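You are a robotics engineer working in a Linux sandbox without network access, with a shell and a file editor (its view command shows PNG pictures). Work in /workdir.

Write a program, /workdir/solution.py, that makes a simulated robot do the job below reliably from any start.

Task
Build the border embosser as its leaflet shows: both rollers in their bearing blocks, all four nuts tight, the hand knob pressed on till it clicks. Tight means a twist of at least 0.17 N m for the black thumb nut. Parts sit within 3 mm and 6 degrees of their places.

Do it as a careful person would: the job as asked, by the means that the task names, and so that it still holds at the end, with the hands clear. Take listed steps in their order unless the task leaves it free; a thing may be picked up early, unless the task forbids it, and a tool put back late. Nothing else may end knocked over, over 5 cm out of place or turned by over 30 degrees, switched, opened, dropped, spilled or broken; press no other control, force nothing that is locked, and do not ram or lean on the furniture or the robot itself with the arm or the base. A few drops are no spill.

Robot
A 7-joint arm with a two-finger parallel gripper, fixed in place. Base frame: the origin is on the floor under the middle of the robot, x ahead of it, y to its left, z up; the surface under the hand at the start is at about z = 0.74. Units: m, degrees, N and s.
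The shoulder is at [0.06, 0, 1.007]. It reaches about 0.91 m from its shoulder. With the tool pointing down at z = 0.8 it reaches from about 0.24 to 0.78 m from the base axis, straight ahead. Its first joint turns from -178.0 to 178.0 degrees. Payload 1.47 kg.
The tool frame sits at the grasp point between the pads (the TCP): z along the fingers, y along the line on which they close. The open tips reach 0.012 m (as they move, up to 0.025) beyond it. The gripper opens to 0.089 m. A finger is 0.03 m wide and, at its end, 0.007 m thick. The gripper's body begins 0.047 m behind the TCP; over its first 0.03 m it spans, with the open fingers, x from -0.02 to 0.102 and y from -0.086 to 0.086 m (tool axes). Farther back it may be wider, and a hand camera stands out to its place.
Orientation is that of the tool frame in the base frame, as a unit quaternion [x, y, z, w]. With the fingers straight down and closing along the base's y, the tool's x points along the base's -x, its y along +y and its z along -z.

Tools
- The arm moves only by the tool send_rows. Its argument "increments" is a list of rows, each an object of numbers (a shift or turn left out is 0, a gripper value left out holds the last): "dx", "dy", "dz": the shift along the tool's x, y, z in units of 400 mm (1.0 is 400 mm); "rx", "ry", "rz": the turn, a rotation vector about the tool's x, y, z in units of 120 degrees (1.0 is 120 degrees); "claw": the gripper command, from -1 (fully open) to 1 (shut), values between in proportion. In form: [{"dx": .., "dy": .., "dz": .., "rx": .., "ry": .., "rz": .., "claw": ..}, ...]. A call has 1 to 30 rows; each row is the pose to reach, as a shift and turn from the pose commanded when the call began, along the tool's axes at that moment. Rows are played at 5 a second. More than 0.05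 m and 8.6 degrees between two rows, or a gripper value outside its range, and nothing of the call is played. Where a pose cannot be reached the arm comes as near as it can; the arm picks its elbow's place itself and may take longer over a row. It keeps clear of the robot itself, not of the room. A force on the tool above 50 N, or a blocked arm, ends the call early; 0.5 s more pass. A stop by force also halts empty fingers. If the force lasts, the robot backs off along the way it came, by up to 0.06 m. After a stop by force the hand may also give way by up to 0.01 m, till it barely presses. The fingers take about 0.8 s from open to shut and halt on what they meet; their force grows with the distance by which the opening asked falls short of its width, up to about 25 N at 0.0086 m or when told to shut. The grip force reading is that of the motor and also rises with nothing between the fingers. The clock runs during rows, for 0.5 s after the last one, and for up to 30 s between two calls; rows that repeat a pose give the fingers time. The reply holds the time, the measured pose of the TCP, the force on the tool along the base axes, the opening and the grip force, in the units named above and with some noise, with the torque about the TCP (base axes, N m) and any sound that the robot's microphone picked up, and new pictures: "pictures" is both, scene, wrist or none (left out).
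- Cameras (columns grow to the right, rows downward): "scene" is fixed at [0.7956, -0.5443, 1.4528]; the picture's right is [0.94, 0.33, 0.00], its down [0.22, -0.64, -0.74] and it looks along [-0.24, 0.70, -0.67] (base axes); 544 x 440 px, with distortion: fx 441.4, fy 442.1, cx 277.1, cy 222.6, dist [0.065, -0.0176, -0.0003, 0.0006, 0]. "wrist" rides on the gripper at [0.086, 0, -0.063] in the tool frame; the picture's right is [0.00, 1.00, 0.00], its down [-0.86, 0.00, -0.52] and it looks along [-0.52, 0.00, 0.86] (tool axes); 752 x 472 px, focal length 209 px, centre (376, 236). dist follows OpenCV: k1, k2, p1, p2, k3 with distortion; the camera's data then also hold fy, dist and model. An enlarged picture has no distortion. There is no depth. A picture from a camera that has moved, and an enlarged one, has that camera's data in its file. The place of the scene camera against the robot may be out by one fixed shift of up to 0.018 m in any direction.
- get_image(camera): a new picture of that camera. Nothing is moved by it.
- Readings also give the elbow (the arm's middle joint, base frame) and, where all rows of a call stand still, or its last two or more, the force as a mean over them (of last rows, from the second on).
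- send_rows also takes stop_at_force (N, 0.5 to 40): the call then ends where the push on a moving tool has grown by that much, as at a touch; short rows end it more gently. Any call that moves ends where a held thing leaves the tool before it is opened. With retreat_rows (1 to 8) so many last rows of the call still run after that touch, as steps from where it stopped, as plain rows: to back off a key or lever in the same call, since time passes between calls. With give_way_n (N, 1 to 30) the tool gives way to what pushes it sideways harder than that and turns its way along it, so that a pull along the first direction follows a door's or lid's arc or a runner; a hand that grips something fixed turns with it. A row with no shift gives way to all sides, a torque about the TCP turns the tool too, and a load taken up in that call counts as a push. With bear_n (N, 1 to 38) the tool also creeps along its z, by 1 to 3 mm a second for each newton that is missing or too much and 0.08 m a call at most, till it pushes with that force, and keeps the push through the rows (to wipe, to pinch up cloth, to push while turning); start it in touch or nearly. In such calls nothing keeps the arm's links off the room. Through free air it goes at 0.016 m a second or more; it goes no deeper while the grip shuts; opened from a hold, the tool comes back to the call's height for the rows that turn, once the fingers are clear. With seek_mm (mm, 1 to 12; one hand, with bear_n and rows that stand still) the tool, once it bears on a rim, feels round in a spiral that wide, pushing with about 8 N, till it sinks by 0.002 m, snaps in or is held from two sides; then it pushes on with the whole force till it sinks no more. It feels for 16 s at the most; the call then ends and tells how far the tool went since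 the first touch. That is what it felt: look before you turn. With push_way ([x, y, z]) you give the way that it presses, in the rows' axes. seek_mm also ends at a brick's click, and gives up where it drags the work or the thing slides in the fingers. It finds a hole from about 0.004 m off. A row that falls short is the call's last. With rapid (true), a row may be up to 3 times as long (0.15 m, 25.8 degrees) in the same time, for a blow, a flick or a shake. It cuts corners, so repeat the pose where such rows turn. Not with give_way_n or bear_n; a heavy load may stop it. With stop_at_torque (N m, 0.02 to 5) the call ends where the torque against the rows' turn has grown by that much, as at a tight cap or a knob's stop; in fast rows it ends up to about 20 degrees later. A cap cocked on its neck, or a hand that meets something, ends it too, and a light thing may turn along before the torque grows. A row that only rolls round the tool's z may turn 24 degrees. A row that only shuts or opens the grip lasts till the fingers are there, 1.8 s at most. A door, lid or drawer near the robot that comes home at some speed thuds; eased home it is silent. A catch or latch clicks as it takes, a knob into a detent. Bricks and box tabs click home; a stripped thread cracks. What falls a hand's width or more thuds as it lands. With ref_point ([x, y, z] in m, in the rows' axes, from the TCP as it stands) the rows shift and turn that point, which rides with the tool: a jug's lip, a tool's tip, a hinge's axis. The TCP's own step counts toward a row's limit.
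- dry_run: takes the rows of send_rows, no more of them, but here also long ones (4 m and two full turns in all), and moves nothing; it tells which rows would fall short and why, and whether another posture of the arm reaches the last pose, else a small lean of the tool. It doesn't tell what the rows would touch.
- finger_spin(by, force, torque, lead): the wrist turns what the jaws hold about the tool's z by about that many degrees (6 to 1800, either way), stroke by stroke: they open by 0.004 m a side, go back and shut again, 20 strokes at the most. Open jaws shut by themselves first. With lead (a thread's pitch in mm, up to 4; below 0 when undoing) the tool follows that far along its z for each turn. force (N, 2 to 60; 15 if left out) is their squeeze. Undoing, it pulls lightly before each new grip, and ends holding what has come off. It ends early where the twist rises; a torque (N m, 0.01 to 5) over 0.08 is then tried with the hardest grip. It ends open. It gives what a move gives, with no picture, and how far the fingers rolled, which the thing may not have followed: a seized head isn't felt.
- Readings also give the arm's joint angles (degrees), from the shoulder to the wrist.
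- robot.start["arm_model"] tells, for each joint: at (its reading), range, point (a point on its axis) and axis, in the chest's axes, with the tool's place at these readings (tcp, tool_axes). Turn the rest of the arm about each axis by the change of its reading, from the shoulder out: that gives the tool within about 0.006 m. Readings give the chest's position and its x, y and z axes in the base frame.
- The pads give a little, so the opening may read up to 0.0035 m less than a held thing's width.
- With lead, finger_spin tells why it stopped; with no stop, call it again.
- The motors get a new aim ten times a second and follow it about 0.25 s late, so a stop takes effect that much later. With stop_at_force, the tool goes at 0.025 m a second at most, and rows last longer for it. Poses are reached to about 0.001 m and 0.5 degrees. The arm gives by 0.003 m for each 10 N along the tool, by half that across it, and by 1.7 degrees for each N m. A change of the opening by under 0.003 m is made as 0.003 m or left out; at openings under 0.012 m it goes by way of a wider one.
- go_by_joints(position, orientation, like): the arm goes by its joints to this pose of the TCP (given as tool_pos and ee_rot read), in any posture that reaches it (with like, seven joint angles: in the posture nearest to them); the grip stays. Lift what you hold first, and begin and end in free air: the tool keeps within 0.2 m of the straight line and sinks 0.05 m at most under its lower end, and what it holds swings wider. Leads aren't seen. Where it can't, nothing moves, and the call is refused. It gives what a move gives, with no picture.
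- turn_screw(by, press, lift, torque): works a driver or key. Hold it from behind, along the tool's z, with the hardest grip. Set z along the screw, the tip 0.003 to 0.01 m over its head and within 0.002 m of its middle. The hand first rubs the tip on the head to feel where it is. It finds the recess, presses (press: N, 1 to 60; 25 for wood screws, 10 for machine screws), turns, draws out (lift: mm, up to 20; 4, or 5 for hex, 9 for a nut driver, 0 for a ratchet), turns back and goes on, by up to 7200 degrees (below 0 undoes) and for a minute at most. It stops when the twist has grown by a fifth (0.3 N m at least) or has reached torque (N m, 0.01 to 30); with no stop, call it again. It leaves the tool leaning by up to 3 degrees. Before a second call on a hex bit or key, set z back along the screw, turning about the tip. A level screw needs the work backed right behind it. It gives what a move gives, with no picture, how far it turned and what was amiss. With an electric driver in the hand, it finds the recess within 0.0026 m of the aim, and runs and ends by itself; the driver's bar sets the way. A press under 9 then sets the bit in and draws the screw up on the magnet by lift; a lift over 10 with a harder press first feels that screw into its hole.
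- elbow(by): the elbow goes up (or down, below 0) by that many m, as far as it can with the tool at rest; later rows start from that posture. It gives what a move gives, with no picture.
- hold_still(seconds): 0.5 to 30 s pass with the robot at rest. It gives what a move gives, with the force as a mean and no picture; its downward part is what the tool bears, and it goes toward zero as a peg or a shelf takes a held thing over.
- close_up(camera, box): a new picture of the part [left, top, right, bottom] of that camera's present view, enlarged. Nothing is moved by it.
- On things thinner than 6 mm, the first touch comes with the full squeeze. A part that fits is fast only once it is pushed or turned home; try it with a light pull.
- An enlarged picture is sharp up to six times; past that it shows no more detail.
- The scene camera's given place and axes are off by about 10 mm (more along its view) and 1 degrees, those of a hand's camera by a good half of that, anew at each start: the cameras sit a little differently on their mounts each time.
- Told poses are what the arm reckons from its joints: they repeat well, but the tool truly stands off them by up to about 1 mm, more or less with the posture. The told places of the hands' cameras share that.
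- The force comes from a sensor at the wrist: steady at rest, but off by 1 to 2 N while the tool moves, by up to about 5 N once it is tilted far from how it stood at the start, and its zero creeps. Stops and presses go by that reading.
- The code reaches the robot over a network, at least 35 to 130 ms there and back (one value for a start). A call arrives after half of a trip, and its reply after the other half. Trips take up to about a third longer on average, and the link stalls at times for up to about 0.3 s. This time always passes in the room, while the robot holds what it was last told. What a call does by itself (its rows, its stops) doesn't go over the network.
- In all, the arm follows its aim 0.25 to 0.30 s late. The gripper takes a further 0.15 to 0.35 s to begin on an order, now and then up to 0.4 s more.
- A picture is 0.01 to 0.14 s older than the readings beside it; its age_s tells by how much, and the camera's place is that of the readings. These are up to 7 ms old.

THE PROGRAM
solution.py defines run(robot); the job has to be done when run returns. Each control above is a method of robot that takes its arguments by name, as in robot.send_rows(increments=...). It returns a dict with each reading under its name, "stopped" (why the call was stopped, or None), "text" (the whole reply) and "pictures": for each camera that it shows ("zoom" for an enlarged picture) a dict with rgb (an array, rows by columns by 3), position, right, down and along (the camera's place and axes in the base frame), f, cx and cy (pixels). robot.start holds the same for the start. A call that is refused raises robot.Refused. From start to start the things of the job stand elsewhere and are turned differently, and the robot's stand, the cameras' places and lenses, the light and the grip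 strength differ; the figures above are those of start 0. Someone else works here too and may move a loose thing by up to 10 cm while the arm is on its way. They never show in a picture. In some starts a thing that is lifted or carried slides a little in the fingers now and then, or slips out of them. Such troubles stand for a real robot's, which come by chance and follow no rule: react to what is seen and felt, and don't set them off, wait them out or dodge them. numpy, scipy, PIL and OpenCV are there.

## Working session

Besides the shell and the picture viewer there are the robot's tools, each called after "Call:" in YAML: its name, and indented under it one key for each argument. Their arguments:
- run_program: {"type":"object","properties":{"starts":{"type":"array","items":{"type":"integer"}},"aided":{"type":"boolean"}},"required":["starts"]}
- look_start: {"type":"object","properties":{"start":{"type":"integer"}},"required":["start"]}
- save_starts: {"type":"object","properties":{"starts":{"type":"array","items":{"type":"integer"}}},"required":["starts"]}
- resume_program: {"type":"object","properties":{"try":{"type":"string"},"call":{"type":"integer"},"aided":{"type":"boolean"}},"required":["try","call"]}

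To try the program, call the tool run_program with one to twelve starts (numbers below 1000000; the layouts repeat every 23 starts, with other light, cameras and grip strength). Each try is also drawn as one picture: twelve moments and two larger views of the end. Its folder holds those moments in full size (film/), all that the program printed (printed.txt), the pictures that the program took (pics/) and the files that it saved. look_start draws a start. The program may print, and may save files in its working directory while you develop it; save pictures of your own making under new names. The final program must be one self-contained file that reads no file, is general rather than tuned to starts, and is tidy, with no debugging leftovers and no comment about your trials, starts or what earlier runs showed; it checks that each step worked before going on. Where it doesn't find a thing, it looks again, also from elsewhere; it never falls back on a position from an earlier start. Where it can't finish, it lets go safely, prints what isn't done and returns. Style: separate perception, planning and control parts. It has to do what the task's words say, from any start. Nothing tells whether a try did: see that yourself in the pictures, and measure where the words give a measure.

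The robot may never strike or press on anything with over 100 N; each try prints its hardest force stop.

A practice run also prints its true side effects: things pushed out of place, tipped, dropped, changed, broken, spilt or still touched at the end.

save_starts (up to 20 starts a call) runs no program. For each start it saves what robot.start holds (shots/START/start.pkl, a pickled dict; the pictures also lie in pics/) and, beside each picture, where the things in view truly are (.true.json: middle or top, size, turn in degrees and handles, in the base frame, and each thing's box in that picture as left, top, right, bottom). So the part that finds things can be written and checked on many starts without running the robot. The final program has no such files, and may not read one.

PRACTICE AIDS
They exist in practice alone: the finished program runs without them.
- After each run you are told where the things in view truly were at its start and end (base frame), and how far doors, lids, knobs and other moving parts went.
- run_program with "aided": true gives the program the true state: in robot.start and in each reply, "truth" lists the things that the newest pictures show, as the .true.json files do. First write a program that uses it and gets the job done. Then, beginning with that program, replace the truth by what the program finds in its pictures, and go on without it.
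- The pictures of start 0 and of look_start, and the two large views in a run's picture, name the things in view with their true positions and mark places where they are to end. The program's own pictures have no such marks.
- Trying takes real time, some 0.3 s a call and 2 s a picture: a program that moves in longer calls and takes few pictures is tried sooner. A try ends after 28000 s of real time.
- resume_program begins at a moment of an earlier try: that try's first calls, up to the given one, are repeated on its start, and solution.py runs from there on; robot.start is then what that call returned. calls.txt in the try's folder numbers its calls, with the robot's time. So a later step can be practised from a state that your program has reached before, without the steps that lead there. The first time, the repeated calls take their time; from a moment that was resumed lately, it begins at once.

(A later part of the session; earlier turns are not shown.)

Call:
run_program:
  starts: [1,3,4,5,6,7,8,9,10,11]
  aided: true

```text
start 1: the program ran to its end; ended at 43 s after 32 calls; force stops 0; side effects: none; picture: runs/011_start1/film.png
truly, at the start (base frame, m): black bearing block middle [0.29, 0.448, 0.758], turned 9.0 degrees; black bearing block middle [0.122, 0.417, 0.752], turned 115.0 degrees; white bearing block middle [0.385, 0.456, 0.761], turned -45.0 degrees; white bearing block middle [0.308, 0.378, 0.761], turned -45.0 degrees; blue bearing block middle [0.504, 0.589, 0.748], turned 143.0 degrees; blue bearing block middle [0.361, 0.325, 0.754], turned -45.0 degrees; black rubber roller middle [0.767, 0.088, 0.761], turned -135.0 degrees; gold pattern roller middle [0.724, 0.033, 0.761], turned -136.0 degrees; silver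 feed plate middle [0.409, 0.129, 0.759], turned 124.0 degrees; cream bridge middle [0.233, 0.304, 0.762], turned -45.0 degrees; red spacer middle [0.664, 0.117, 0.753], turned -116.0 degrees; red spacer middle [0.704, -0.02, 0.753], turned 78.0 degrees; red spacer middle [0.546, -0.076, 0.753], turned 65.0 degrees; red spacer middle [0.72, -0.231, 0.747], turned 132.0 degrees; black thumb nut middle [0.519, -0.028, 0.753], turned 80.0 degrees; black thumb nut middle [0.619, -0.05, 0.753], turned -167.0 degrees
truly, at the end (base frame, m): black bearing block middle [0.29, 0.448, 0.758], turned 9.0 degrees; black bearing block middle [0.122, 0.417, 0.752], turned 115.0 degrees; white bearing block middle [0.385, 0.456, 0.761], turned -45.0 degrees; white bearing block middle [0.308, 0.378, 0.761], turned -45.0 degrees; blue bearing block middle [0.504, 0.589, 0.748], turned 143.0 degrees; blue bearing block middle [0.361, 0.325, 0.754], turned -45.0 degrees; black rubber roller middle [0.767, 0.088, 0.761], turned -135.0 degrees; gold pattern roller middle [0.724, 0.033, 0.761], turned -136.0 degrees; silver feed plate middle [0.409, 0.129, 0.759], turned 124.0 degrees; cream bridge middle [0.233, 0.304, 0.762], turned -45.0 degrees; red spacer middle [0.664, 0.117, 0.753], turned -116.0 degrees; red spacer middle [0.704, -0.02, 0.753], turned 78.0 degrees; red spacer middle [0.546, -0.076, 0.753], turned 65.0 degrees; red spacer middle [0.72, -0.231, 0.747], turned 132.0 degrees; black thumb nut middle [0.519, -0.028, 0.753], turned 80.0 degrees; black thumb nut middle [0.619, -0.05, 0.753], turned -167.0 degrees
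joints (np.float64(0.0005693287719409939), np.float64(0.15919364264263225)) [34.1, -29.0, 0.9, 140.1, -12.9, 24.7, 17.7] 6.4
go True [0.0002 0.129 ] [37.8, -30.5, -18.0, 140.4, -7.6, 24.0, -2.8] 8.4
board (array([[ 0.989 ,  0.0756, -0.1268,  0.0311],
       [-0.1476,  0.5066, -0.8494,  0.2335],
       [ 0.    ,  0.8588,  0.5123,  0.1588],
       [ 0.    ,  0.    ,  0.    ,  1.    ]]), array([-0.2301, -0.2086, -0.003 ]), array([0.2337, 0.1341, 0.002 ]))
go True [0.0006 0.2084] [52.1, -36.4, 26.4, 148.2, -2.6, 39.0, 35.9] 12.6
go True [0.0007 0.174 ] [45.5, -50.9, -9.3, 159.8, -6.9, 39.9, -1.6] 15.8
elbow [0.0039, -0.1272, 1.2702] [49.9, -33.7, -47.8, 139.4, -7.1, 40.2, -36.6]
   -> [-0.0009, -0.048, 1.2939] None
go True [0.0006 0.2576] [22.5, -23.9, -23.5, 139.0, 17.7, 41.7, -55.1] 20.2
elbow [0.2109, -0.0052, 1.263] [11.3, 22.2, -40.7, 91.2, 47.8, 67.3, -86.9]
   -> [0.1999, -0.0259, 1.2679] None
go True [0.001  0.2534] [-1.8, 19.1, -23.8, 91.9, 41.0, 63.6, -83.6] 24.5
elbow [0.1511, 0.082, 1.2779] [57.1, 15.4, -37.3, 102.5, 10.2, 65.3, 94.6]
   -> [0.1511, 0.082, 1.2779] None
go True [0.0004 0.2349] [57.1, 15.5, -37.3, 102.4, 10.2, 65.3, 94.6] 31.3
go True [0.001 0.13 ] [61.2, 0.9, -29.3, 122.4, -17.1, 43.5, 51.3] 35.1
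go True [0.0004 0.1937] [45.8, 19.4, -20.6, 94.7, 7.2, 67.4, -38.3] 39.1
go True [0.0001 0.2155] [24.4, 21.8, -9.4, 90.2, 21.1, 77.9, -122.5] 43.0
[[ 0.7074  0.7068  0.0021  0.5499]
 [-0.7068  0.7074  0.0012  0.2381]
 [-0.0006 -0.0023  1.      0.7612]
 [ 0.      0.      0.      1.    ]] 0.7337625383067189 [-0.0042  0.0009  0.0035  0.0052 -0.0035 -0.004 ] [-0.0006  0.0001  0.    ] [ 0.0865  0.0001 -0.0643]

start 3: the program ran to its end; ended at 42 s after 31 calls; force stops 0; side effects: none; picture: runs/011_start3/film.png
truly, at the start (base frame, m): black bearing block middle [0.232, 0.627, 0.752], turned -57.0 degrees; black bearing block middle [0.219, 0.52, 0.758], turned 128.0 degrees; white bearing block middle [0.385, 0.527, 0.761], turned -45.0 degrees; white bearing block middle [0.308, 0.449, 0.761], turned -45.0 degrees; blue bearing block middle [0.619, 0.362, 0.754], turned 24.0 degrees; blue bearing block middle [0.406, 0.39, 0.754], turned 13.0 degrees; black rubber roller middle [0.767, 0.159, 0.761], turned -135.0 degrees; gold pattern roller middle [0.724, 0.104, 0.761], turned -136.0 degrees; silver feed plate middle [0.355, 0.281, 0.759], turned -92.0 degrees; cream bridge middle [0.187, 0.365, 0.758], turned 120.0 degrees; red spacer middle [0.594, 0.106, 0.753], turned -45.0 degrees; red spacer middle [0.563, -0.03, 0.753], turned -176.0 degrees; red spacer middle [0.654, -0.009, 0.753], turned 138.0 degrees; red spacer middle [0.825, 0.087, 0.753], turned 128.0 degrees; black thumb nut middle [0.547, 0.042, 0.753], turned 132.0 degrees; black thumb nut middle [0.598, 0.021, 0.753], turned 82.0 degrees
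truly, at the end (base frame, m): black bearing block middle [0.232, 0.627, 0.752], turned -57.0 degrees; black bearing block middle [0.219, 0.52, 0.758], turned 128.0 degrees; white bearing block middle [0.385, 0.527, 0.761], turned -45.0 degrees; white bearing block middle [0.308, 0.449, 0.761], turned -45.0 degrees; blue bearing block middle [0.619, 0.362, 0.754], turned 24.0 degrees; blue bearing block middle [0.406, 0.39, 0.754], turned 13.0 degrees; black rubber roller middle [0.767, 0.159, 0.761], turned -135.0 degrees; gold pattern roller middle [0.724, 0.104, 0.761], turned -136.0 degrees; silver feed plate middle [0.355, 0.281, 0.759], turned -92.0 degrees; cream bridge middle [0.187, 0.365, 0.758], turned 120.0 degrees; red spacer middle [0.594, 0.106, 0.753], turned -45.0 degrees; red spacer middle [0.563, -0.03, 0.753], turned -176.0 degrees; red spacer middle [0.654, -0.009, 0.753], turned 138.0 degrees; red spacer middle [0.825, 0.087, 0.753], turned 128.0 degrees; black thumb nut middle [0.547, 0.042, 0.753], turned 132.0 degrees; black thumb nut middle [0.598, 0.021, 0.753], turned 82.0 degrees
joints (np.float64(0.0005241011465029225), np.float64(0.16495865916201968)) [37.6, -24.2, 2.8, 136.6, -11.5, 23.3, 16.5] 6.3
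go True [0.0007 0.1812] [42.8, -25.2, -16.5, 136.8, -2.9, 22.6, -5.8] 8.3
board (array([[ 0.9932, -0.0593,  0.1006,  0.0021],
       [ 0.1167,  0.5042, -0.8557,  0.2552],
       [ 0.    ,  0.8615,  0.5077,  0.1469],
       [ 0.    ,  0.    ,  0.    ,  1.    ]]), array([-0.2178, -0.194 , -0.003 ]), array([0.2425, 0.1338, 0.002 ]))
go True [0.0008 0.1544] [48.8, -28.5, 32.4, 141.8, -4.2, 36.8, 38.0] 12.5
go True [0.0004 0.2981] [48.0, -42.5, -3.6, 155.9, -2.6, 35.7, 0.2] 15.6
elbow [0.0192, -0.1051, 1.2821] [50.9, -29.0, -41.3, 139.7, -0.9, 37.0, -36.2]
   -> [0.008, -0.0419, 1.297] None
go True [0.0003 0.3098] [25.1, -22.4, -17.7, 139.1, 19.8, 39.1, -51.5] 20.1
go True [0.0011 0.3065] [14.9, 18.7, -34.7, 94.6, 43.7, 62.0, -81.8] 23.2
elbow [0.142, 0.14, 1.2561] [75.1, 26.3, -55.0, 95.9, 22.7, 69.6, 86.8]
   -> [0.1658, 0.089, 1.2701] None
go True [0.0005 0.3388] [47.8, 18.0, -20.6, 96.6, 6.7, 66.5, 97.4] 30.4
go True [0.0005 0.2579] [50.7, 5.1, -13.0, 117.4, -15.6, 44.2, 50.0] 34.3
go True [0.0004 0.2196] [34.7, 22.7, -0.4, 88.5, 0.1, 68.6, -33.5] 38.2
go True [0.0002 0.2545] [14.3, 26.5, 11.6, 83.9, 12.8, 78.1, -116.3] 42.0
[[ 0.7102  0.704   0.0021  0.549 ]
 [-0.704   0.7102 -0.0012  0.3096]
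 [-0.0024 -0.0007  1.      0.7606]
 [ 0.      0.      0.      1.    ]] 0.663924097286931 [-0.0045  0.0054 -0.0089  0.0058  0.0011  0.0016] [-0.      0.0009  0.    ] [ 0.0865 -0.0001 -0.0647]

start 4: the program ran to its end; ended at 41 s after 33 calls; force stops 0; side effects: none; picture: runs/011_start4/film.png
truly, at the start (base frame, m): black bearing block middle [0.229, 0.685, 0.752], turned 0.0 degrees; black bearing block middle [0.204, 0.573, 0.758], turned 103.0 degrees; white bearing block middle [0.371, 0.555, 0.761], turned -92.0 degrees; white bearing block middle [0.253, 0.492, 0.761], turned 0.0 degrees; blue bearing block middle [0.403, 0.509, 0.754], turned -45.0 degrees; blue bearing block middle [0.348, 0.443, 0.754], turned -168.0 degrees; black rubber roller middle [0.732, 0.194, 0.761], turned -135.0 degrees; gold pattern roller middle [0.688, 0.139, 0.761], turned -135.0 degrees; silver feed plate middle [0.356, 0.279, 0.761], turned 145.0 degrees; cream bridge middle [0.162, 0.409, 0.76], turned -68.0 degrees; red spacer middle [0.559, 0.141, 0.753], turned -45.0 degrees; red spacer middle [0.602, 0.139, 0.753], turned 18.0 degrees; red spacer middle [0.676, 0.082, 0.753], turned 48.0 degrees; red spacer middle [0.645, -0.089, 0.747], turned 112.0 degrees; black thumb nut middle [0.491, 0.066, 0.753], turned -155.0 degrees; black thumb nut middle [0.625, 0.052, 0.753], turned -68.0 degrees
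truly, at the end (base frame, m): black bearing block middle [0.229, 0.685, 0.752], turned 0.0 degrees; black bearing block middle [0.204, 0.573, 0.758], turned 103.0 degrees; white bearing block middle [0.371, 0.555, 0.761], turned -92.0 degrees; white bearing block middle [0.253, 0.492, 0.761], turned 0.0 degrees; blue bearing block middle [0.403, 0.509, 0.754], turned -45.0 degrees; blue bearing block middle [0.348, 0.443, 0.754], turned -168.0 degrees; black rubber roller middle [0.732, 0.194, 0.761], turned -135.0 degrees; gold pattern roller middle [0.688, 0.139, 0.761], turned -135.0 degrees; silver feed plate middle [0.356, 0.279, 0.761], turned 145.0 degrees; cream bridge middle [0.162, 0.409, 0.76], turned -68.0 degrees; red spacer middle [0.559, 0.141, 0.753], turned -45.0 degrees; red spacer middle [0.602, 0.139, 0.753], turned 18.0 degrees; red spacer middle [0.676, 0.082, 0.753], turned 48.0 degrees; red spacer middle [0.645, -0.089, 0.747], turned 112.0 degrees; black thumb nut middle [0.491, 0.066, 0.753], turned -155.0 degrees; black thumb nut middle [0.625, 0.052, 0.753], turned -68.0 degrees
joints (np.float64(0.0007930779886567916), np.float64(0.30313752174460223)) [41.7, -25.0, 2.9, 137.2, -11.0, 23.4, 15.8] 5.6
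go True [0.0016 0.4345] [46.5, -25.9, -16.2, 137.5, -2.9, 22.7, -5.7] 7.5
board (array([[ 0.9974,  0.0365, -0.0615,  0.0987],
       [-0.0715,  0.5093, -0.8576,  0.2329],
       [ 0.    ,  0.8598,  0.5106,  0.1649],
       [ 0.    ,  0.    ,  0.    ,  1.    ]]), array([-0.2322, -0.2154, -0.003 ]), array([0.6371, 0.1178, 0.002 ]))
elbow [-0.017, -0.032, 1.2929] [46.0, -22.9, 39.0, 135.8, -8.0, 38.1, 45.1]
   -> [0.0101, -0.0349, 1.2981] None
go True [0.0011 0.2277] [58.2, -19.9, 27.8, 135.6, -16.5, 39.1, 51.3] 12.6
go True [0.0005 0.2038] [58.6, -41.2, -6.5, 154.9, -12.9, 35.7, 15.0] 15.4
elbow [0.0168, -0.1381, 1.267] [58.1, -35.7, -42.9, 143.4, -13.5, 37.0, -21.9]
   -> [-0.0111, -0.0479, 1.2921] None
go True [0.0002 0.0496] [26.0, -26.5, -13.4, 143.2, 17.6, 37.6, -45.1] 19.7
elbow [0.1648, 0.0072, 1.286] [20.9, 11.5, -35.7, 103.5, 40.4, 57.1, -78.8]
   -> [0.1648, 0.0072, 1.286] None
go True [0.0006 0.2934] [20.9, 11.5, -35.7, 103.4, 40.4, 57.1, -78.8] 23.4
elbow [0.137, 0.127, 1.2648] [73.5, 22.0, -46.0, 97.3, 16.7, 67.8, 90.7]
   -> [0.147, 0.108, 1.2699] None
go True [0.0007 0.5657] [62.9, 18.8, -32.9, 97.7, 10.7, 66.6, 94.6] 29.8
go True [0.0006 0.312 ] [67.0, 4.3, -25.1, 118.7, -15.0, 43.7, 49.9] 33.3
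go True [0.0008 0.1644] [49.3, 22.4, -13.3, 89.7, 5.5, 68.4, -37.3] 37.1
go True [0.0004 0.1092] [27.9, 25.6, -0.4, 84.3, 17.7, 78.8, -119.6] 40.9
[[ 0.7061  0.7081  0.0016  0.5144]
 [-0.7081  0.7061  0.0036  0.3436]
 [ 0.0014 -0.0037  1.      0.7615]
 [ 0.      0.      0.      1.    ]] 0.7228212761587468 [ 0.0041 -0.0023 -0.0054 -0.0038 -0.0109 -0.001 ] [-0.0005 -0.0002  0.    ] [ 0.0864 -0.     -0.0646]

start 5: the program ran to its end; ended at 42 s after 31 calls; force stops 0; side effects: none; picture: runs/011_start5/film.png
truly, at the start (base frame, m): black bearing block middle [0.177, 0.501, 0.758], turned -39.0 degrees; black bearing block middle [0.096, 0.55, 0.752], turned -8.0 degrees; white bearing block middle [0.315, 0.527, 0.761], turned -45.0 degrees; white bearing block middle [0.237, 0.449, 0.761], turned -45.0 degrees; blue bearing block middle [0.368, 0.474, 0.754], turned -45.0 degrees; blue bearing block middle [0.267, 0.314, 0.754], turned -65.0 degrees; black rubber roller middle [0.697, 0.159, 0.761], turned -135.0 degrees; gold pattern roller middle [0.653, 0.104, 0.761], turned -136.0 degrees; silver feed plate middle [0.346, 0.182, 0.753], turned -155.0 degrees; cream bridge middle [0.163, 0.375, 0.762], turned -45.0 degrees; red spacer middle [0.648, -0.021, 0.753], turned -150.0 degrees; red spacer middle [0.54, 0.041, 0.753], turned -127.0 degrees; red spacer middle [0.585, -0.052, 0.753], turned 145.0 degrees; red spacer middle [0.673, -0.107, 0.747], turned -118.0 degrees; black thumb nut middle [0.482, 0.077, 0.753], turned 160.0 degrees; black thumb nut middle [0.468, 0.016, 0.753], turned -55.0 degrees
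truly, at the end (base frame, m): black bearing block middle [0.177, 0.501, 0.758], turned -39.0 degrees; black bearing block middle [0.096, 0.55, 0.752], turned -8.0 degrees; white bearing block middle [0.315, 0.527, 0.761], turned -45.0 degrees; white bearing block middle [0.237, 0.449, 0.761], turned -45.0 degrees; blue bearing block middle [0.368, 0.474, 0.754], turned -45.0 degrees; blue bearing block middle [0.267, 0.314, 0.754], turned -65.0 degrees; black rubber roller middle [0.697, 0.159, 0.761], turned -135.0 degrees; gold pattern roller middle [0.653, 0.104, 0.761], turned -136.0 degrees; silver feed plate middle [0.346, 0.182, 0.753], turned -155.0 degrees; cream bridge middle [0.163, 0.375, 0.762], turned -45.0 degrees; red spacer middle [0.648, -0.021, 0.753], turned -150.0 degrees; red spacer middle [0.54, 0.041, 0.753], turned -127.0 degrees; red spacer middle [0.585, -0.052, 0.753], turned 145.0 degrees; red spacer middle [0.673, -0.107, 0.747], turned -118.0 degrees; black thumb nut middle [0.482, 0.077, 0.753], turned 160.0 degrees; black thumb nut middle [0.468, 0.016, 0.753], turned -55.0 degrees
joints (np.float64(0.00031882038872238483), np.float64(0.14279327324929386)) [42.9, -34.8, 2.6, 144.0, -10.5, 26.7, 16.4] 6.1
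go True [0.0008 0.1648] [45.3, -36.4, -16.2, 144.5, -7.8, 26.0, -3.1] 8.2
board (array([[ 0.9999,  0.0082, -0.0144,  0.0046],
       [-0.0165,  0.4973, -0.8674,  0.232 ],
       [ 0.    ,  0.8675,  0.4974,  0.1662],
       [ 0.    ,  0.    ,  0.    ,  1.    ]]), array([-0.2396, -0.2149, -0.003 ]), array([0.5455, 0.126 , 0.002 ]))
elbow [-0.0319, -0.0441, 1.287] [46.0, -26.2, 43.0, 136.3, -6.8, 41.5, 50.4]
   -> [-0.0081, -0.0449, 1.2929] None
go True [0.0013 0.2367] [55.2, -23.1, 34.9, 136.2, -14.1, 42.3, 55.9] 13.5
go True [0.0004 0.291 ] [57.6, -51.0, -0.9, 159.8, -11.8, 41.5, 20.3] 16.7
elbow [-0.038, -0.163, 1.236] [49.4, -47.5, -37.3, 151.4, -18.9, 41.6, -16.6]
   -> [-0.0731, -0.0359, 1.2709] None
go True [0.001  0.2858] [13.3, -37.8, -4.7, 151.2, 21.3, 42.0, -47.0] 21.4
go True [0.0007 0.1471] [13.4, 0.6, -30.4, 114.5, 34.2, 53.7, -78.3] 24.6
go True [0.0007 0.21  ] [49.4, 7.5, -16.5, 109.6, 2.3, 63.3, 100.0] 30.2
go True [0.0006 0.1303] [51.7, -4.4, -9.1, 128.1, -19.2, 43.3, 53.5] 34.2
go True [0.0007 0.1367] [46.6, 13.0, -9.1, 102.3, 2.3, 64.8, -34.8] 38.1
go True [0.0005 0.2204] [26.0, 15.8, 0.7, 98.3, 17.7, 74.8, -121.2] 42.0
[[ 0.7067  0.7075 -0.0009  0.4806]
 [-0.7075  0.7067  0.0001  0.3094]
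 [ 0.0007  0.0006  1.      0.7606]
 [ 0.      0.      0.      1.    ]] 0.72782006827662 [-0.0053  0.0015  0.0032 -0.0061  0.003   0.0051] [0.0007 0.0003 0.    ] [ 0.0865  0.0001 -0.0645]

start 6: the program ran to its end; ended at 43 s after 33 calls; force stops 0; side effects: none; picture: runs/011_start6/film.png
truly, at the start (base frame, m): black bearing block middle [0.218, 0.632, 0.756], turned -171.0 degrees; black bearing block middle [0.164, 0.55, 0.758], turned 108.0 degrees; white bearing block middle [0.341, 0.578, 0.761], turned 96.0 degrees; white bearing block middle [0.272, 0.484, 0.761], turned -45.0 degrees; blue bearing block middle [0.403, 0.509, 0.754], turned -45.0 degrees; blue bearing block middle [0.325, 0.431, 0.754], turned -45.0 degrees; black rubber roller middle [0.732, 0.194, 0.761], turned -135.0 degrees; gold pattern roller middle [0.688, 0.139, 0.761], turned -135.0 degrees; silver feed plate middle [0.312, 0.307, 0.759], turned 123.0 degrees; cream bridge middle [0.189, 0.386, 0.761], turned -44.0 degrees; red spacer middle [0.733, -0.041, 0.747], turned 137.0 degrees; red spacer middle [0.648, 0.029, 0.753], turned 136.0 degrees; red spacer middle [0.624, 0.061, 0.753], turned 172.0 degrees; red spacer middle [0.694, 0.038, 0.753], turned -20.0 degrees; black thumb nut middle [0.588, 0.169, 0.753], turned -136.0 degrees; black thumb nut middle [0.567, -0.031, 0.753], turned -60.0 degrees
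truly, at the end (base frame, m): black bearing block middle [0.218, 0.632, 0.756], turned -171.0 degrees; black bearing block middle [0.164, 0.55, 0.758], turned 108.0 degrees; white bearing block middle [0.341, 0.578, 0.761], turned 96.0 degrees; white bearing block middle [0.272, 0.484, 0.761], turned -45.0 degrees; blue bearing block middle [0.403, 0.509, 0.754], turned -45.0 degrees; blue bearing block middle [0.325, 0.431, 0.754], turned -45.0 degrees; black rubber roller middle [0.732, 0.194, 0.761], turned -135.0 degrees; gold pattern roller middle [0.688, 0.139, 0.761], turned -135.0 degrees; silver feed plate middle [0.312, 0.307, 0.759], turned 123.0 degrees; cream bridge middle [0.189, 0.386, 0.761], turned -44.0 degrees; red spacer middle [0.733, -0.041, 0.747], turned 137.0 degrees; red spacer middle [0.648, 0.029, 0.753], turned 136.0 degrees; red spacer middle [0.624, 0.061, 0.753], turned 172.0 degrees; red spacer middle [0.694, 0.038, 0.753], turned -20.0 degrees; black thumb nut middle [0.588, 0.169, 0.753], turned -136.0 degrees; black thumb nut middle [0.567, -0.031, 0.753], turned -60.0 degrees
joints (np.float64(0.0006275359806549386), np.float64(0.17111035878541847)) [42.7, -28.1, 2.4, 139.5, -11.0, 24.3, 16.3] 5.3
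go True [0.001  0.2544] [46.8, -29.4, -16.6, 139.7, -5.1, 23.7, -4.6] 7.3
board (array([[ 0.9891,  0.075 , -0.1267, -0.0006],
       [-0.1473,  0.504 , -0.8511,  0.2804],
       [ 0.    ,  0.8604,  0.5095,  0.1553],
       [ 0.    ,  0.    ,  0.    ,  1.    ]]), array([-0.2279, -0.2041, -0.003 ]), array([0.2301, 0.1249, 0.002 ]))
elbow [-0.024, -0.0429, 1.289] [47.6, -25.3, 39.0, 137.3, -6.5, 39.0, 45.3]
   -> [-0.0021, -0.0451, 1.295] None
go True [0.0005 0.1257] [56.6, -22.7, 30.9, 137.2, -13.5, 39.7, 50.4] 12.8
go True [0.0002 0.2518] [57.3, -44.9, -4.3, 157.0, -11.2, 37.3, 14.3] 15.9
elbow [0.0023, -0.1429, 1.262] [55.0, -38.3, -40.7, 145.3, -13.7, 38.4, -22.1]
   -> [-0.0248, -0.0549, 1.2869] None
go True [0.0008 0.0496] [25.7, -29.7, -14.0, 145.2, 16.1, 38.8, -44.6] 20.2
elbow [0.154, 0.0052, 1.289] [23.3, 9.3, -38.8, 105.9, 39.9, 56.9, -80.1]
   -> [0.1543, 0.0041, 1.2901] None
go True [0.0013 0.2757] [23.3, 9.3, -38.8, 105.9, 39.9, 56.9, -80.1] 24.1
elbow [0.1268, 0.1179, 1.2718] [77.4, 19.5, -49.4, 101.0, 15.8, 66.9, 91.2]
   -> [0.1399, 0.0961, 1.277] None
go True [0.0008 0.1878] [63.6, 15.7, -32.9, 101.3, 9.0, 65.7, 95.8] 30.9
go True [0.0006 0.3871] [67.1, 1.5, -24.7, 121.8, -17.3, 43.5, 51.7] 34.8
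go True [0.0004 0.2817] [49.1, 19.6, -12.5, 93.5, 4.7, 67.5, -36.9] 38.6
go True [0.0003 0.4081] [28.8, 22.0, -1.7, 89.6, 18.4, 77.0, -120.4] 42.4
[[ 0.7092  0.705   0.0017  0.5142]
 [-0.705   0.7092  0.0011  0.3451]
 [-0.0005 -0.002   1.      0.7603]
 [ 0.      0.      0.      1.    ]] 0.740404438331543 [ 0.0056  0.0041 -0.0103 -0.0005  0.0108 -0.007 ] [ 0.0001 -0.0006  0.    ] [ 0.0865  0.     -0.0644]

start 7: the program ran to its end; ended at 43 s after 32 calls; force stops 0; side effects: none; picture: runs/011_start7/film.png
truly, at the start (base frame, m): black bearing block middle [0.417, 0.544, 0.758], turned 150.0 degrees; black bearing block middle [0.268, 0.548, 0.756], turned 34.0 degrees; white bearing block middle [0.421, 0.491, 0.761], turned -45.0 degrees; white bearing block middle [0.343, 0.414, 0.761], turned -45.0 degrees; blue bearing block middle [0.453, 0.444, 0.754], turned -2.0 degrees; blue bearing block middle [0.413, 0.352, 0.754], turned 5.0 degrees; black rubber roller middle [0.803, 0.124, 0.761], turned -135.0 degrees; gold pattern roller middle [0.759, 0.068, 0.761], turned -135.0 degrees; silver feed plate middle [0.386, 0.241, 0.759], turned 137.0 degrees; cream bridge middle [0.245, 0.335, 0.76], turned -78.0 degrees; red spacer middle [0.779, -0.021, 0.753], turned 149.0 degrees; red spacer middle [0.632, -0.086, 0.753], turned 125.0 degrees; red spacer middle [0.676, 0.076, 0.753], turned -159.0 degrees; red spacer middle [0.804, -0.111, 0.747], turned -37.0 degrees; black thumb nut middle [0.57, 0.004, 0.753], turned 85.0 degrees; black thumb nut middle [0.643, -0.048, 0.753], turned -49.0 degrees
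truly, at the end (base frame, m): black bearing block middle [0.417, 0.544, 0.758], turned 150.0 degrees; black bearing block middle [0.268, 0.548, 0.756], turned 34.0 degrees; white bearing block middle [0.421, 0.491, 0.761], turned -45.0 degrees; white bearing block middle [0.343, 0.414, 0.761], turned -45.0 degrees; blue bearing block middle [0.453, 0.444, 0.754], turned -2.0 degrees; blue bearing block middle [0.413, 0.352, 0.754], turned 5.0 degrees; black rubber roller middle [0.803, 0.124, 0.761], turned -135.0 degrees; gold pattern roller middle [0.759, 0.068, 0.761], turned -135.0 degrees; silver feed plate middle [0.386, 0.241, 0.759], turned 137.0 degrees; cream bridge middle [0.245, 0.335, 0.76], turned -78.0 degrees; red spacer middle [0.779, -0.021, 0.753], turned 149.0 degrees; red spacer middle [0.676, 0.076, 0.753], turned -159.0 degrees; red spacer middle [0.804, -0.111, 0.747], turned -37.0 degrees; black thumb nut middle [0.643, -0.048, 0.753], turned -49.0 degrees; black thumb nut middle [0.662, 0.018, 0.753], turned 16.0 degrees; black thumb nut middle [0.707, -0.106, 0.753], turned -45.0 degrees
joints (np.float64(0.00045297119176443185), np.float64(0.3292089828141743)) [31.2, -19.5, 2.9, 132.8, -11.8, 22.2, 16.4] 5.7
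go True [0.0003 0.3928] [36.5, -20.2, -15.9, 132.6, 0.3, 22.4, -7.9] 7.7
board (array([[ 0.9994, -0.0174,  0.0297,  0.0008],
       [ 0.0345,  0.5053, -0.8623,  0.1956],
       [ 0.    ,  0.8628,  0.5056,  0.1478],
       [ 0.    ,  0.    ,  0.    ,  1.    ]]), array([-0.2359, -0.1949, -0.003 ]), array([0.6951, 0.1408, 0.002 ]))
go True [0.0017 0.2342] [45.2, -29.2, 27.6, 143.3, -2.7, 35.8, 31.6] 12.0
go True [0.0006 0.1227] [42.9, -38.3, -7.7, 153.4, -1.4, 33.8, -6.8] 15.1
elbow [0.0452, -0.0809, 1.2931] [51.8, -21.2, -47.4, 132.7, 6.5, 37.8, -44.6]
   -> [0.044, -0.06, 1.298] None
go True [0.0013 0.2165] [42.7, -18.2, -39.3, 132.5, 13.2, 38.5, -49.5] 19.3
elbow [0.25, 0.0159, 1.2358] [16.9, 32.5, -49.5, 81.6, 56.7, 72.5, -85.4]
   -> [0.2291, -0.025, 1.2508] None
go True [0.0014 0.3184] [-2.1, 25.4, -21.1, 83.3, 41.4, 64.1, -79.2] 23.8
elbow [0.1791, 0.1261, 1.249] [58.8, 27.6, -43.7, 89.5, 19.7, 70.9, 89.7]
   -> [0.1841, 0.112, 1.2531] None
go True [0.0004 0.1664] [52.6, 25.4, -35.3, 89.7, 15.2, 69.9, 92.5] 30.8
go True [0.0002 0.3091] [58.4, 10.0, -28.0, 112.7, -10.0, 44.2, 45.4] 34.7
go True [0.0007 0.2597] [35.6, 28.6, -9.8, 80.0, 4.9, 71.9, -36.6] 38.6
go True [0.0003 0.2589] [14.2, 31.5, 5.0, 75.7, 15.2, 80.9, -116.9] 42.6
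[[ 0.704   0.7102 -0.0014  0.5859]
 [-0.7102  0.704   0.0018  0.2738]
 [ 0.0022 -0.0003  1.      0.7606]
 [ 0.      0.      0.      1.    ]] 0.675223271244934 [-0.0033  0.0008  0.0015  0.0035  0.0052 -0.0039] [ 0.0003 -0.0006  0.    ] [ 0.0864 -0.0001 -0.0643]

start 8: the program ran to its end; ended at 41 s after 31 calls; force stops 0; side effects: none; picture: runs/011_start8/film.png
truly, at the start (base frame, m): black bearing block middle [0.196, 0.702, 0.755], turned 41.0 degrees; black bearing block middle [0.259, 0.799, 0.752], turned -162.0 degrees; white bearing block middle [0.385, 0.668, 0.761], turned -45.0 degrees; white bearing block middle [0.339, 0.607, 0.761], turned 23.0 degrees; blue bearing block middle [0.438, 0.615, 0.754], turned -45.0 degrees; blue bearing block middle [0.361, 0.537, 0.754], turned -45.0 degrees; black rubber roller middle [0.767, 0.301, 0.761], turned -135.0 degrees; gold pattern roller middle [0.724, 0.245, 0.761], turned -136.0 degrees; silver feed plate middle [0.378, 0.378, 0.761], turned -45.0 degrees; cream bridge middle [0.215, 0.491, 0.76], turned -20.0 degrees; red spacer middle [0.582, 0.223, 0.753], turned 76.0 degrees; red spacer middle [0.692, 0.221, 0.753], turned 163.0 degrees; red spacer middle [0.646, 0.25, 0.753], turned 44.0 degrees; red spacer middle [0.768, 0.073, 0.747], turned 15.0 degrees; black thumb nut middle [0.701, 0.115, 0.753], turned -136.0 degrees; black thumb nut middle [0.729, 0.18, 0.753], turned -140.0 degrees
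truly, at the end (base frame, m): black bearing block middle [0.196, 0.702, 0.755], turned 41.0 degrees; black bearing block middle [0.259, 0.799, 0.752], turned -162.0 degrees; white bearing block middle [0.385, 0.668, 0.761], turned -45.0 degrees; white bearing block middle [0.339, 0.607, 0.761], turned 23.0 degrees; blue bearing block middle [0.438, 0.615, 0.754], turned -45.0 degrees; blue bearing block middle [0.361, 0.537, 0.754], turned -45.0 degrees; black rubber roller middle [0.767, 0.301, 0.761], turned -135.0 degrees; gold pattern roller middle [0.724, 0.245, 0.761], turned -136.0 degrees; silver feed plate middle [0.378, 0.378, 0.761], turned -45.0 degrees; cream bridge middle [0.215, 0.491, 0.76], turned -20.0 degrees; red spacer middle [0.582, 0.223, 0.753], turned 76.0 degrees; red spacer middle [0.692, 0.221, 0.753], turned 163.0 degrees; red spacer middle [0.646, 0.25, 0.753], turned 44.0 degrees; red spacer middle [0.768, 0.073, 0.747], turned 15.0 degrees; black thumb nut middle [0.701, 0.115, 0.753], turned -136.0 degrees; black thumb nut middle [0.729, 0.18, 0.753], turned -140.0 degrees
joints (np.float64(0.0004325419267031711), np.float64(0.31891422203085595)) [50.7, -7.1, -1.4, 120.9, -12.0, 22.0, 15.7] 6.5
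go True [0.0013 0.4251] [50.4, -7.7, -13.4, 121.5, 7.3, 21.1, -12.5] 8.4
board (array([[ 0.9991, -0.0214,  0.0372, -0.0305],
       [ 0.0429,  0.4979, -0.8662,  0.2586],
       [ 0.    ,  0.867 ,  0.4983,  0.1645],
       [ 0.    ,  0.    ,  0.    ,  1.    ]]), array([-0.236 , -0.2131, -0.003 ]), array([0.2273, 0.1201, 0.002 ]))
go True [0.0009 0.1551] [54.8, 3.7, 31.5, 113.7, -32.2, 42.9, 59.6] 12.6
go True [0.0004 0.1979] [48.7, -18.1, 8.3, 138.4, -6.3, 29.1, 16.0] 15.7
go True [0.0007 0.4191] [47.9, -14.8, -21.6, 134.2, 9.5, 30.5, -27.6] 18.7
elbow [0.177, 0.045, 1.2771] [37.5, 16.5, -42.3, 100.1, 43.4, 52.9, -70.2]
   -> [0.177, 0.045, 1.2771] None
go True [0.0006 0.2072] [37.5, 16.5, -42.3, 100.1, 43.3, 52.9, -70.2] 22.6
elbow [0.178, 0.2101, 1.1821] [70.8, 47.5, -54.1, 65.3, 36.9, 83.6, 85.2]
   -> [0.2029, 0.1678, 1.207] None
go True [0.0009 0.1147] [54.7, 38.3, -22.8, 66.8, 14.1, 77.4, 95.5] 29.4
go True [0.0005 0.3271] [60.9, 21.2, -15.6, 96.7, -8.1, 48.2, 43.9] 33.2
go True [0.0011 0.2727] [42.3, 45.4, 3.7, 52.4, -2.6, 82.1, -32.8] 37.1
go True [0.0002 0.2146] [24.9, 52.4, 22.6, 43.5, 0.4, 92.1, -107.7] 40.9
[[ 0.7081  0.7061 -0.0003  0.5506]
 [-0.7061  0.7081 -0.0009  0.451 ]
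 [-0.0004  0.0009  1.      0.7612]
 [ 0.      0.      0.      1.    ]] 0.7356104917196823 [ 0.0001  0.0027 -0.0037 -0.0053 -0.0061  0.0014] [-0.0002  0.0005  0.    ] [ 0.0864 -0.     -0.0644]

start 9: the program ran to its end; ended at 40 s after 31 calls; force stops 0; side effects: none; picture: runs/011_start9/film.png
truly, at the start (base frame, m): black bearing block middle [0.217, 0.576, 0.755], turned -138.0 degrees; black bearing block middle [0.301, 0.491, 0.758], turned -153.0 degrees; white bearing block middle [0.437, 0.553, 0.761], turned -59.0 degrees; white bearing block middle [0.385, 0.566, 0.761], turned 137.0 degrees; blue bearing block middle [0.602, 0.45, 0.754], turned 67.0 degrees; blue bearing block middle [0.396, 0.431, 0.754], turned -45.0 degrees; black rubber roller middle [0.803, 0.194, 0.761], turned -135.0 degrees; gold pattern roller middle [0.759, 0.139, 0.761], turned -135.0 degrees; silver feed plate middle [0.421, 0.248, 0.76], turned 43.0 degrees; cream bridge middle [0.269, 0.41, 0.762], turned -45.0 degrees; red spacer middle [0.587, 0.065, 0.753], turned 81.0 degrees; red spacer middle [0.641, 0.05, 0.753], turned 11.0 degrees; red spacer middle [0.664, 0.128, 0.753], turned -74.0 degrees; red spacer middle [0.749, -0.106, 0.747], turned 139.0 degrees; black thumb nut middle [0.74, 0.002, 0.753], turned 38.0 degrees; black thumb nut middle [0.603, 0.019, 0.753], turned 54.0 degrees
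truly, at the end (base frame, m): black bearing block middle [0.217, 0.576, 0.755], turned -138.0 degrees; black bearing block middle [0.301, 0.491, 0.758], turned -153.0 degrees; white bearing block middle [0.437, 0.553, 0.761], turned -59.0 degrees; white bearing block middle [0.385, 0.566, 0.761], turned 137.0 degrees; blue bearing block middle [0.602, 0.45, 0.754], turned 67.0 degrees; blue bearing block middle [0.396, 0.431, 0.754], turned -45.0 degrees; black rubber roller middle [0.803, 0.194, 0.761], turned -135.0 degrees; gold pattern roller middle [0.759, 0.139, 0.761], turned -135.0 degrees; silver feed plate middle [0.421, 0.248, 0.76], turned 43.0 degrees; cream bridge middle [0.269, 0.41, 0.762], turned -45.0 degrees; red spacer middle [0.587, 0.065, 0.753], turned 81.0 degrees; red spacer middle [0.641, 0.05, 0.753], turned 11.0 degrees; red spacer middle [0.664, 0.128, 0.753], turned -74.0 degrees; red spacer middle [0.749, -0.106, 0.747], turned 139.0 degrees; black thumb nut middle [0.74, 0.002, 0.753], turned 38.0 degrees; black thumb nut middle [0.603, 0.019, 0.753], turned 54.0 degrees
joints (np.float64(0.0007723345833123173), np.float64(0.3213303661580618)) [43.5, -13.2, -2.9, 127.0, -13.4, 21.9, 16.8] 6.3
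go True [0.0017 0.2207] [46.5, -14.3, -18.5, 127.5, 1.4, 21.4, -8.0] 8.2
board (array([[ 0.9999, -0.0086,  0.0148, -0.0049],
       [ 0.0172,  0.5018, -0.8648,  0.2349],
       [ 0.    ,  0.865 ,  0.5018,  0.1609],
       [ 0.    ,  0.    ,  0.    ,  1.    ]]), array([-0.2321, -0.2095, -0.003 ]), array([0.227 , 0.1355, 0.002 ]))
go True [0.0026 0.4549] [42.0, -12.4, 35.0, 129.5, -17.7, 36.1, 47.2] 12.4
go True [0.0006 0.2367] [45.0, -27.9, 1.0, 146.7, -2.4, 30.2, 4.6] 15.3
go True [0.0005 0.3392] [47.3, -17.9, -33.3, 134.4, 9.3, 33.7, -36.6] 18.2
elbow [0.2149, 0.0429, 1.257] [30.4, 25.6, -51.6, 91.6, 52.8, 64.1, -79.9]
   -> [0.21, 0.0291, 1.262] None
go True [0.0006 0.1149] [24.7, 22.8, -43.3, 92.1, 48.3, 61.3, -77.8] 22.1
elbow [0.177, 0.188, 1.2062] [69.8, 42.3, -58.8, 77.6, 35.7, 79.8, 82.7]
   -> [0.1951, 0.1429, 1.2299] None
go True [0.0001 0.2574] [55.0, 32.6, -33.2, 78.7, 17.8, 74.1, 92.1] 28.7
go True [0.0005 0.1452] [62.6, 16.3, -26.4, 104.9, -6.5, 45.7, 43.2] 32.5
go True [0.0005 0.2589] [39.2, 35.5, -6.3, 68.9, 3.6, 75.6, -35.5] 36.3
go True [0.0003 0.2887] [18.7, 39.8, 10.3, 63.0, 11.1, 84.8, -113.6] 40.0
[[ 0.7098  0.7044 -0.002   0.5856]
 [-0.7044  0.7098 -0.0031  0.3468]
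 [-0.0008  0.0036  1.      0.7615]
 [ 0.      0.      0.      1.    ]] 0.6667330326171559 [ 0.0004  0.006   0.0041  0.001  -0.0012 -0.0017] [-0.0002  0.0005  0.    ] [ 0.0865  0.0001 -0.0642]

start 10: the program ran to its end; ended at 40 s after 31 calls; force stops 0; side effects: none; picture: runs/011_start10/film.png
truly, at the start (base frame, m): black bearing block middle [0.106, 0.537, 0.758], turned -112.0 degrees; black bearing block middle [0.131, 0.613, 0.756], turned -169.0 degrees; white bearing block middle [0.274, 0.54, 0.761], turned 171.0 degrees; white bearing block middle [0.202, 0.484, 0.761], turned -45.0 degrees; blue bearing block middle [0.482, 0.459, 0.748], turned -135.0 degrees; blue bearing block middle [0.29, 0.389, 0.754], turned 85.0 degrees; black rubber roller middle [0.661, 0.194, 0.761], turned -135.0 degrees; gold pattern roller middle [0.618, 0.139, 0.761], turned -135.0 degrees; silver feed plate middle [0.236, 0.32, 0.758], turned -29.0 degrees; cream bridge middle [0.127, 0.41, 0.762], turned -45.0 degrees; red spacer middle [0.524, 0.19, 0.753], turned 40.0 degrees; red spacer middle [0.551, 0.129, 0.753], turned -71.0 degrees; red spacer middle [0.55, 0.041, 0.753], turned -135.0 degrees; red spacer middle [0.615, 0.014, 0.753], turned -45.0 degrees; black thumb nut middle [0.575, -0.013, 0.753], turned -142.0 degrees; black thumb nut middle [0.583, 0.066, 0.753], turned -92.0 degrees
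truly, at the end (base frame, m): black bearing block middle [0.106, 0.537, 0.758], turned -112.0 degrees; black bearing block middle [0.131, 0.613, 0.756], turned -169.0 degrees; white bearing block middle [0.274, 0.54, 0.761], turned 171.0 degrees; white bearing block middle [0.202, 0.484, 0.761], turned -45.0 degrees; blue bearing block middle [0.482, 0.459, 0.748], turned -135.0 degrees; blue bearing block middle [0.29, 0.389, 0.754], turned 85.0 degrees; black rubber roller middle [0.661, 0.194, 0.761], turned -135.0 degrees; gold pattern roller middle [0.618, 0.139, 0.761], turned -135.0 degrees; silver feed plate middle [0.236, 0.32, 0.758], turned -29.0 degrees; cream bridge middle [0.127, 0.41, 0.762], turned -45.0 degrees; red spacer middle [0.524, 0.19, 0.753], turned 40.0 degrees; red spacer middle [0.551, 0.129, 0.753], turned -71.0 degrees; red spacer middle [0.55, 0.041, 0.753], turned -135.0 degrees; red spacer middle [0.615, 0.014, 0.753], turned -45.0 degrees; black thumb nut middle [0.575, -0.013, 0.753], turned -142.0 degrees; black thumb nut middle [0.583, 0.066, 0.753], turned -92.0 degrees
joints (np.float64(0.0004445638560309772), np.float64(0.08981079205012114)) [48.6, -37.0, 2.8, 145.6, -10.5, 27.2, 16.5] 5.6
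go True [0.0004 0.1083] [50.7, -38.3, -16.1, 145.5, -8.4, 27.0, -2.8] 7.5
board (array([[ 0.9994, -0.0176,  0.0301, -0.0337],
       [ 0.0349,  0.5036, -0.8633,  0.2536],
       [ 0.    ,  0.8638,  0.5039,  0.1707],
       [ 0.    ,  0.    ,  0.    ,  1.    ]]), array([-0.2308, -0.2211, -0.003 ]), array([0.2224, 0.1169, 0.002 ]))
elbow [-0.0211, -0.015, 1.2928] [41.0, -20.2, 53.0, 129.2, -11.7, 43.6, 59.0]
   -> [0.0009, -0.0139, 1.2981] None
go True [0.0009 0.4283] [50.5, -16.6, 44.8, 128.8, -18.4, 44.7, 63.9] 12.6
go True [0.0005 0.2296] [59.8, -48.0, 7.2, 157.6, -9.2, 42.0, 28.0] 15.6
go True [0.0004 0.3499] [48.2, -52.2, -29.1, 156.4, -18.3, 42.9, -9.5] 18.5
elbow [0.0459, -0.162, 1.2559] [67.2, -35.2, -70.6, 126.5, -14.4, 44.8, -41.0]
   -> [0.0559, -0.05, 1.2998] None
go True [0.0006 0.2367] [36.0, -13.5, -46.4, 126.2, 21.0, 46.3, -66.9] 22.9
go True [0.0008 0.2779] [53.6, 5.9, -14.6, 111.6, 1.5, 62.9, 100.8] 28.2
go True [0.0004 0.0857] [55.7, -6.3, -7.2, 130.1, -19.1, 43.2, 53.5] 32.0
go True [0.0005 0.2901] [53.8, 11.5, -10.7, 104.3, 2.4, 64.6, -35.1] 35.8
go True [0.0009 0.2503] [33.3, 14.2, -1.3, 100.5, 18.2, 74.5, -121.6] 39.6
[[ 0.7077  0.7066  0.0007  0.4441]
 [-0.7066  0.7077  0.002   0.3445]
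 [ 0.0009 -0.0019  1.      0.7609]
 [ 0.      0.      0.      1.    ]] 0.754171723362343 [-0.0036  0.003   0.0006 -0.006  -0.0022 -0.0035] [-0.0003 -0.0005  0.    ] [ 0.0865  0.0001 -0.0643]

start 11: the program ran to its end; ended at 41 s after 32 calls; force stops 0; side effects: none; picture: runs/011_start11/film.png
truly, at the start (base frame, m): black bearing block middle [0.145, 0.63, 0.756], turned 66.0 degrees; black bearing block middle [0.232, 0.699, 0.757], turned 85.0 degrees; white bearing block middle [0.349, 0.651, 0.761], turned 94.0 degrees; white bearing block middle [0.269, 0.58, 0.761], turned -41.0 degrees; blue bearing block middle [0.424, 0.6, 0.754], turned -112.0 degrees; blue bearing block middle [0.355, 0.501, 0.754], turned -42.0 degrees; black rubber roller middle [0.732, 0.265, 0.761], turned -135.0 degrees; gold pattern roller middle [0.688, 0.21, 0.761], turned -135.0 degrees; silver feed plate middle [0.302, 0.377, 0.758], turned 41.0 degrees; cream bridge middle [0.198, 0.481, 0.762], turned -45.0 degrees; red spacer middle [0.725, 0.012, 0.747], turned -70.0 degrees; red spacer middle [0.614, 0.156, 0.753], turned 12.0 degrees; red spacer middle [0.646, 0.074, 0.753], turned 101.0 degrees; red spacer middle [0.487, 0.134, 0.753], turned -105.0 degrees; black thumb nut middle [0.662, 0.002, 0.75], turned -122.0 degrees; black thumb nut middle [0.649, 0.134, 0.753], turned -51.0 degrees
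truly, at the end (base frame, m): black bearing block middle [0.145, 0.63, 0.756], turned 66.0 degrees; black bearing block middle [0.232, 0.699, 0.757], turned 85.0 degrees; white bearing block middle [0.349, 0.651, 0.761], turned 94.0 degrees; white bearing block middle [0.269, 0.58, 0.761], turned -41.0 degrees; blue bearing block middle [0.424, 0.6, 0.754], turned -112.0 degrees; blue bearing block middle [0.355, 0.501, 0.754], turned -42.0 degrees; black rubber roller middle [0.732, 0.265, 0.761], turned -135.0 degrees; gold pattern roller middle [0.688, 0.21, 0.761], turned -135.0 degrees; silver feed plate middle [0.302, 0.377, 0.758], turned 41.0 degrees; cream bridge middle [0.198, 0.481, 0.762], turned -45.0 degrees; red spacer middle [0.725, 0.012, 0.747], turned -70.0 degrees; red spacer middle [0.614, 0.156, 0.753], turned 12.0 degrees; red spacer middle [0.646, 0.074, 0.753], turned 101.0 degrees; red spacer middle [0.487, 0.134, 0.753], turned -105.0 degrees; black thumb nut middle [0.662, 0.002, 0.75], turned -122.0 degrees; black thumb nut middle [0.649, 0.134, 0.753], turned -51.0 degrees
joints (np.float64(0.0007570025600080909), np.float64(0.13061182098047683)) [46.1, -15.9, 3.3, 129.5, -10.7, 22.0, 15.0] 5.7
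go True [0.001  0.2285] [50.5, -16.6, -13.9, 129.7, 3.3, 21.8, -10.1] 7.6
board (array([[ 0.9973, -0.0373,  0.063 , -0.0829],
       [ 0.0732,  0.508 , -0.8582,  0.2342],
       [ 0.    ,  0.8605,  0.5094,  0.1658],
       [ 0.    ,  0.    ,  0.    ,  1.    ]]), array([-0.2263, -0.2163, -0.003 ]), array([0.2344, 0.1256, 0.002 ]))
elbow [0.045, 0.037, 1.3021] [42.4, -4.4, 45.7, 120.6, -26.4, 41.5, 59.3]
   -> [0.045, 0.037, 1.3021] None
go True [0.0015 0.4117] [42.4, -4.4, 45.6, 120.7, -26.4, 41.5, 59.3] 12.6
go True [0.0009 0.1228] [49.3, -27.6, 9.5, 145.9, -4.3, 31.1, 16.0] 15.5
go True [0.0014 0.4816] [48.5, -24.6, -24.2, 141.5, 2.4, 32.2, -23.7] 18.4
elbow [0.1521, 0.0419, 1.2872] [51.0, 12.6, -59.2, 107.0, 44.6, 54.2, -74.8]
   -> [0.1521, 0.0419, 1.2872] None
go True [0.0005 0.0496] [51.0, 12.6, -59.2, 107.1, 44.6, 54.2, -74.8] 22.1
elbow [0.1249, 0.2138, 1.2038] [85.7, 44.0, -67.9, 82.6, 40.6, 80.4, 79.0]
   -> [0.176, 0.131, 1.2479] None
go True [0.0003 0.2473] [53.6, 26.1, -17.3, 84.8, 7.7, 70.3, 97.5] 29.0
go True [0.0006 0.3465] [56.4, 12.3, -9.4, 108.0, -13.7, 46.1, 48.1] 32.8
go True [0.0002 0.23  ] [39.5, 32.0, 6.7, 74.8, -3.7, 73.2, -31.5] 36.6
go True [0.0004 0.3984] [18.0, 37.6, 24.9, 69.4, 2.8, 82.0, -109.2] 40.4
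[[ 0.7084  0.7058 -0.0008  0.5139]
 [-0.7058  0.7084  0.001   0.4158]
 [ 0.0013 -0.0002  1.      0.763 ]
 [ 0.      0.      0.      1.    ]] 0.6916994005688386 [-0.0024  0.0052  0.0004  0.0119  0.0003  0.0113] [0.0009 0.     0.    ] [ 0.0865 -0.0001 -0.0645]
```

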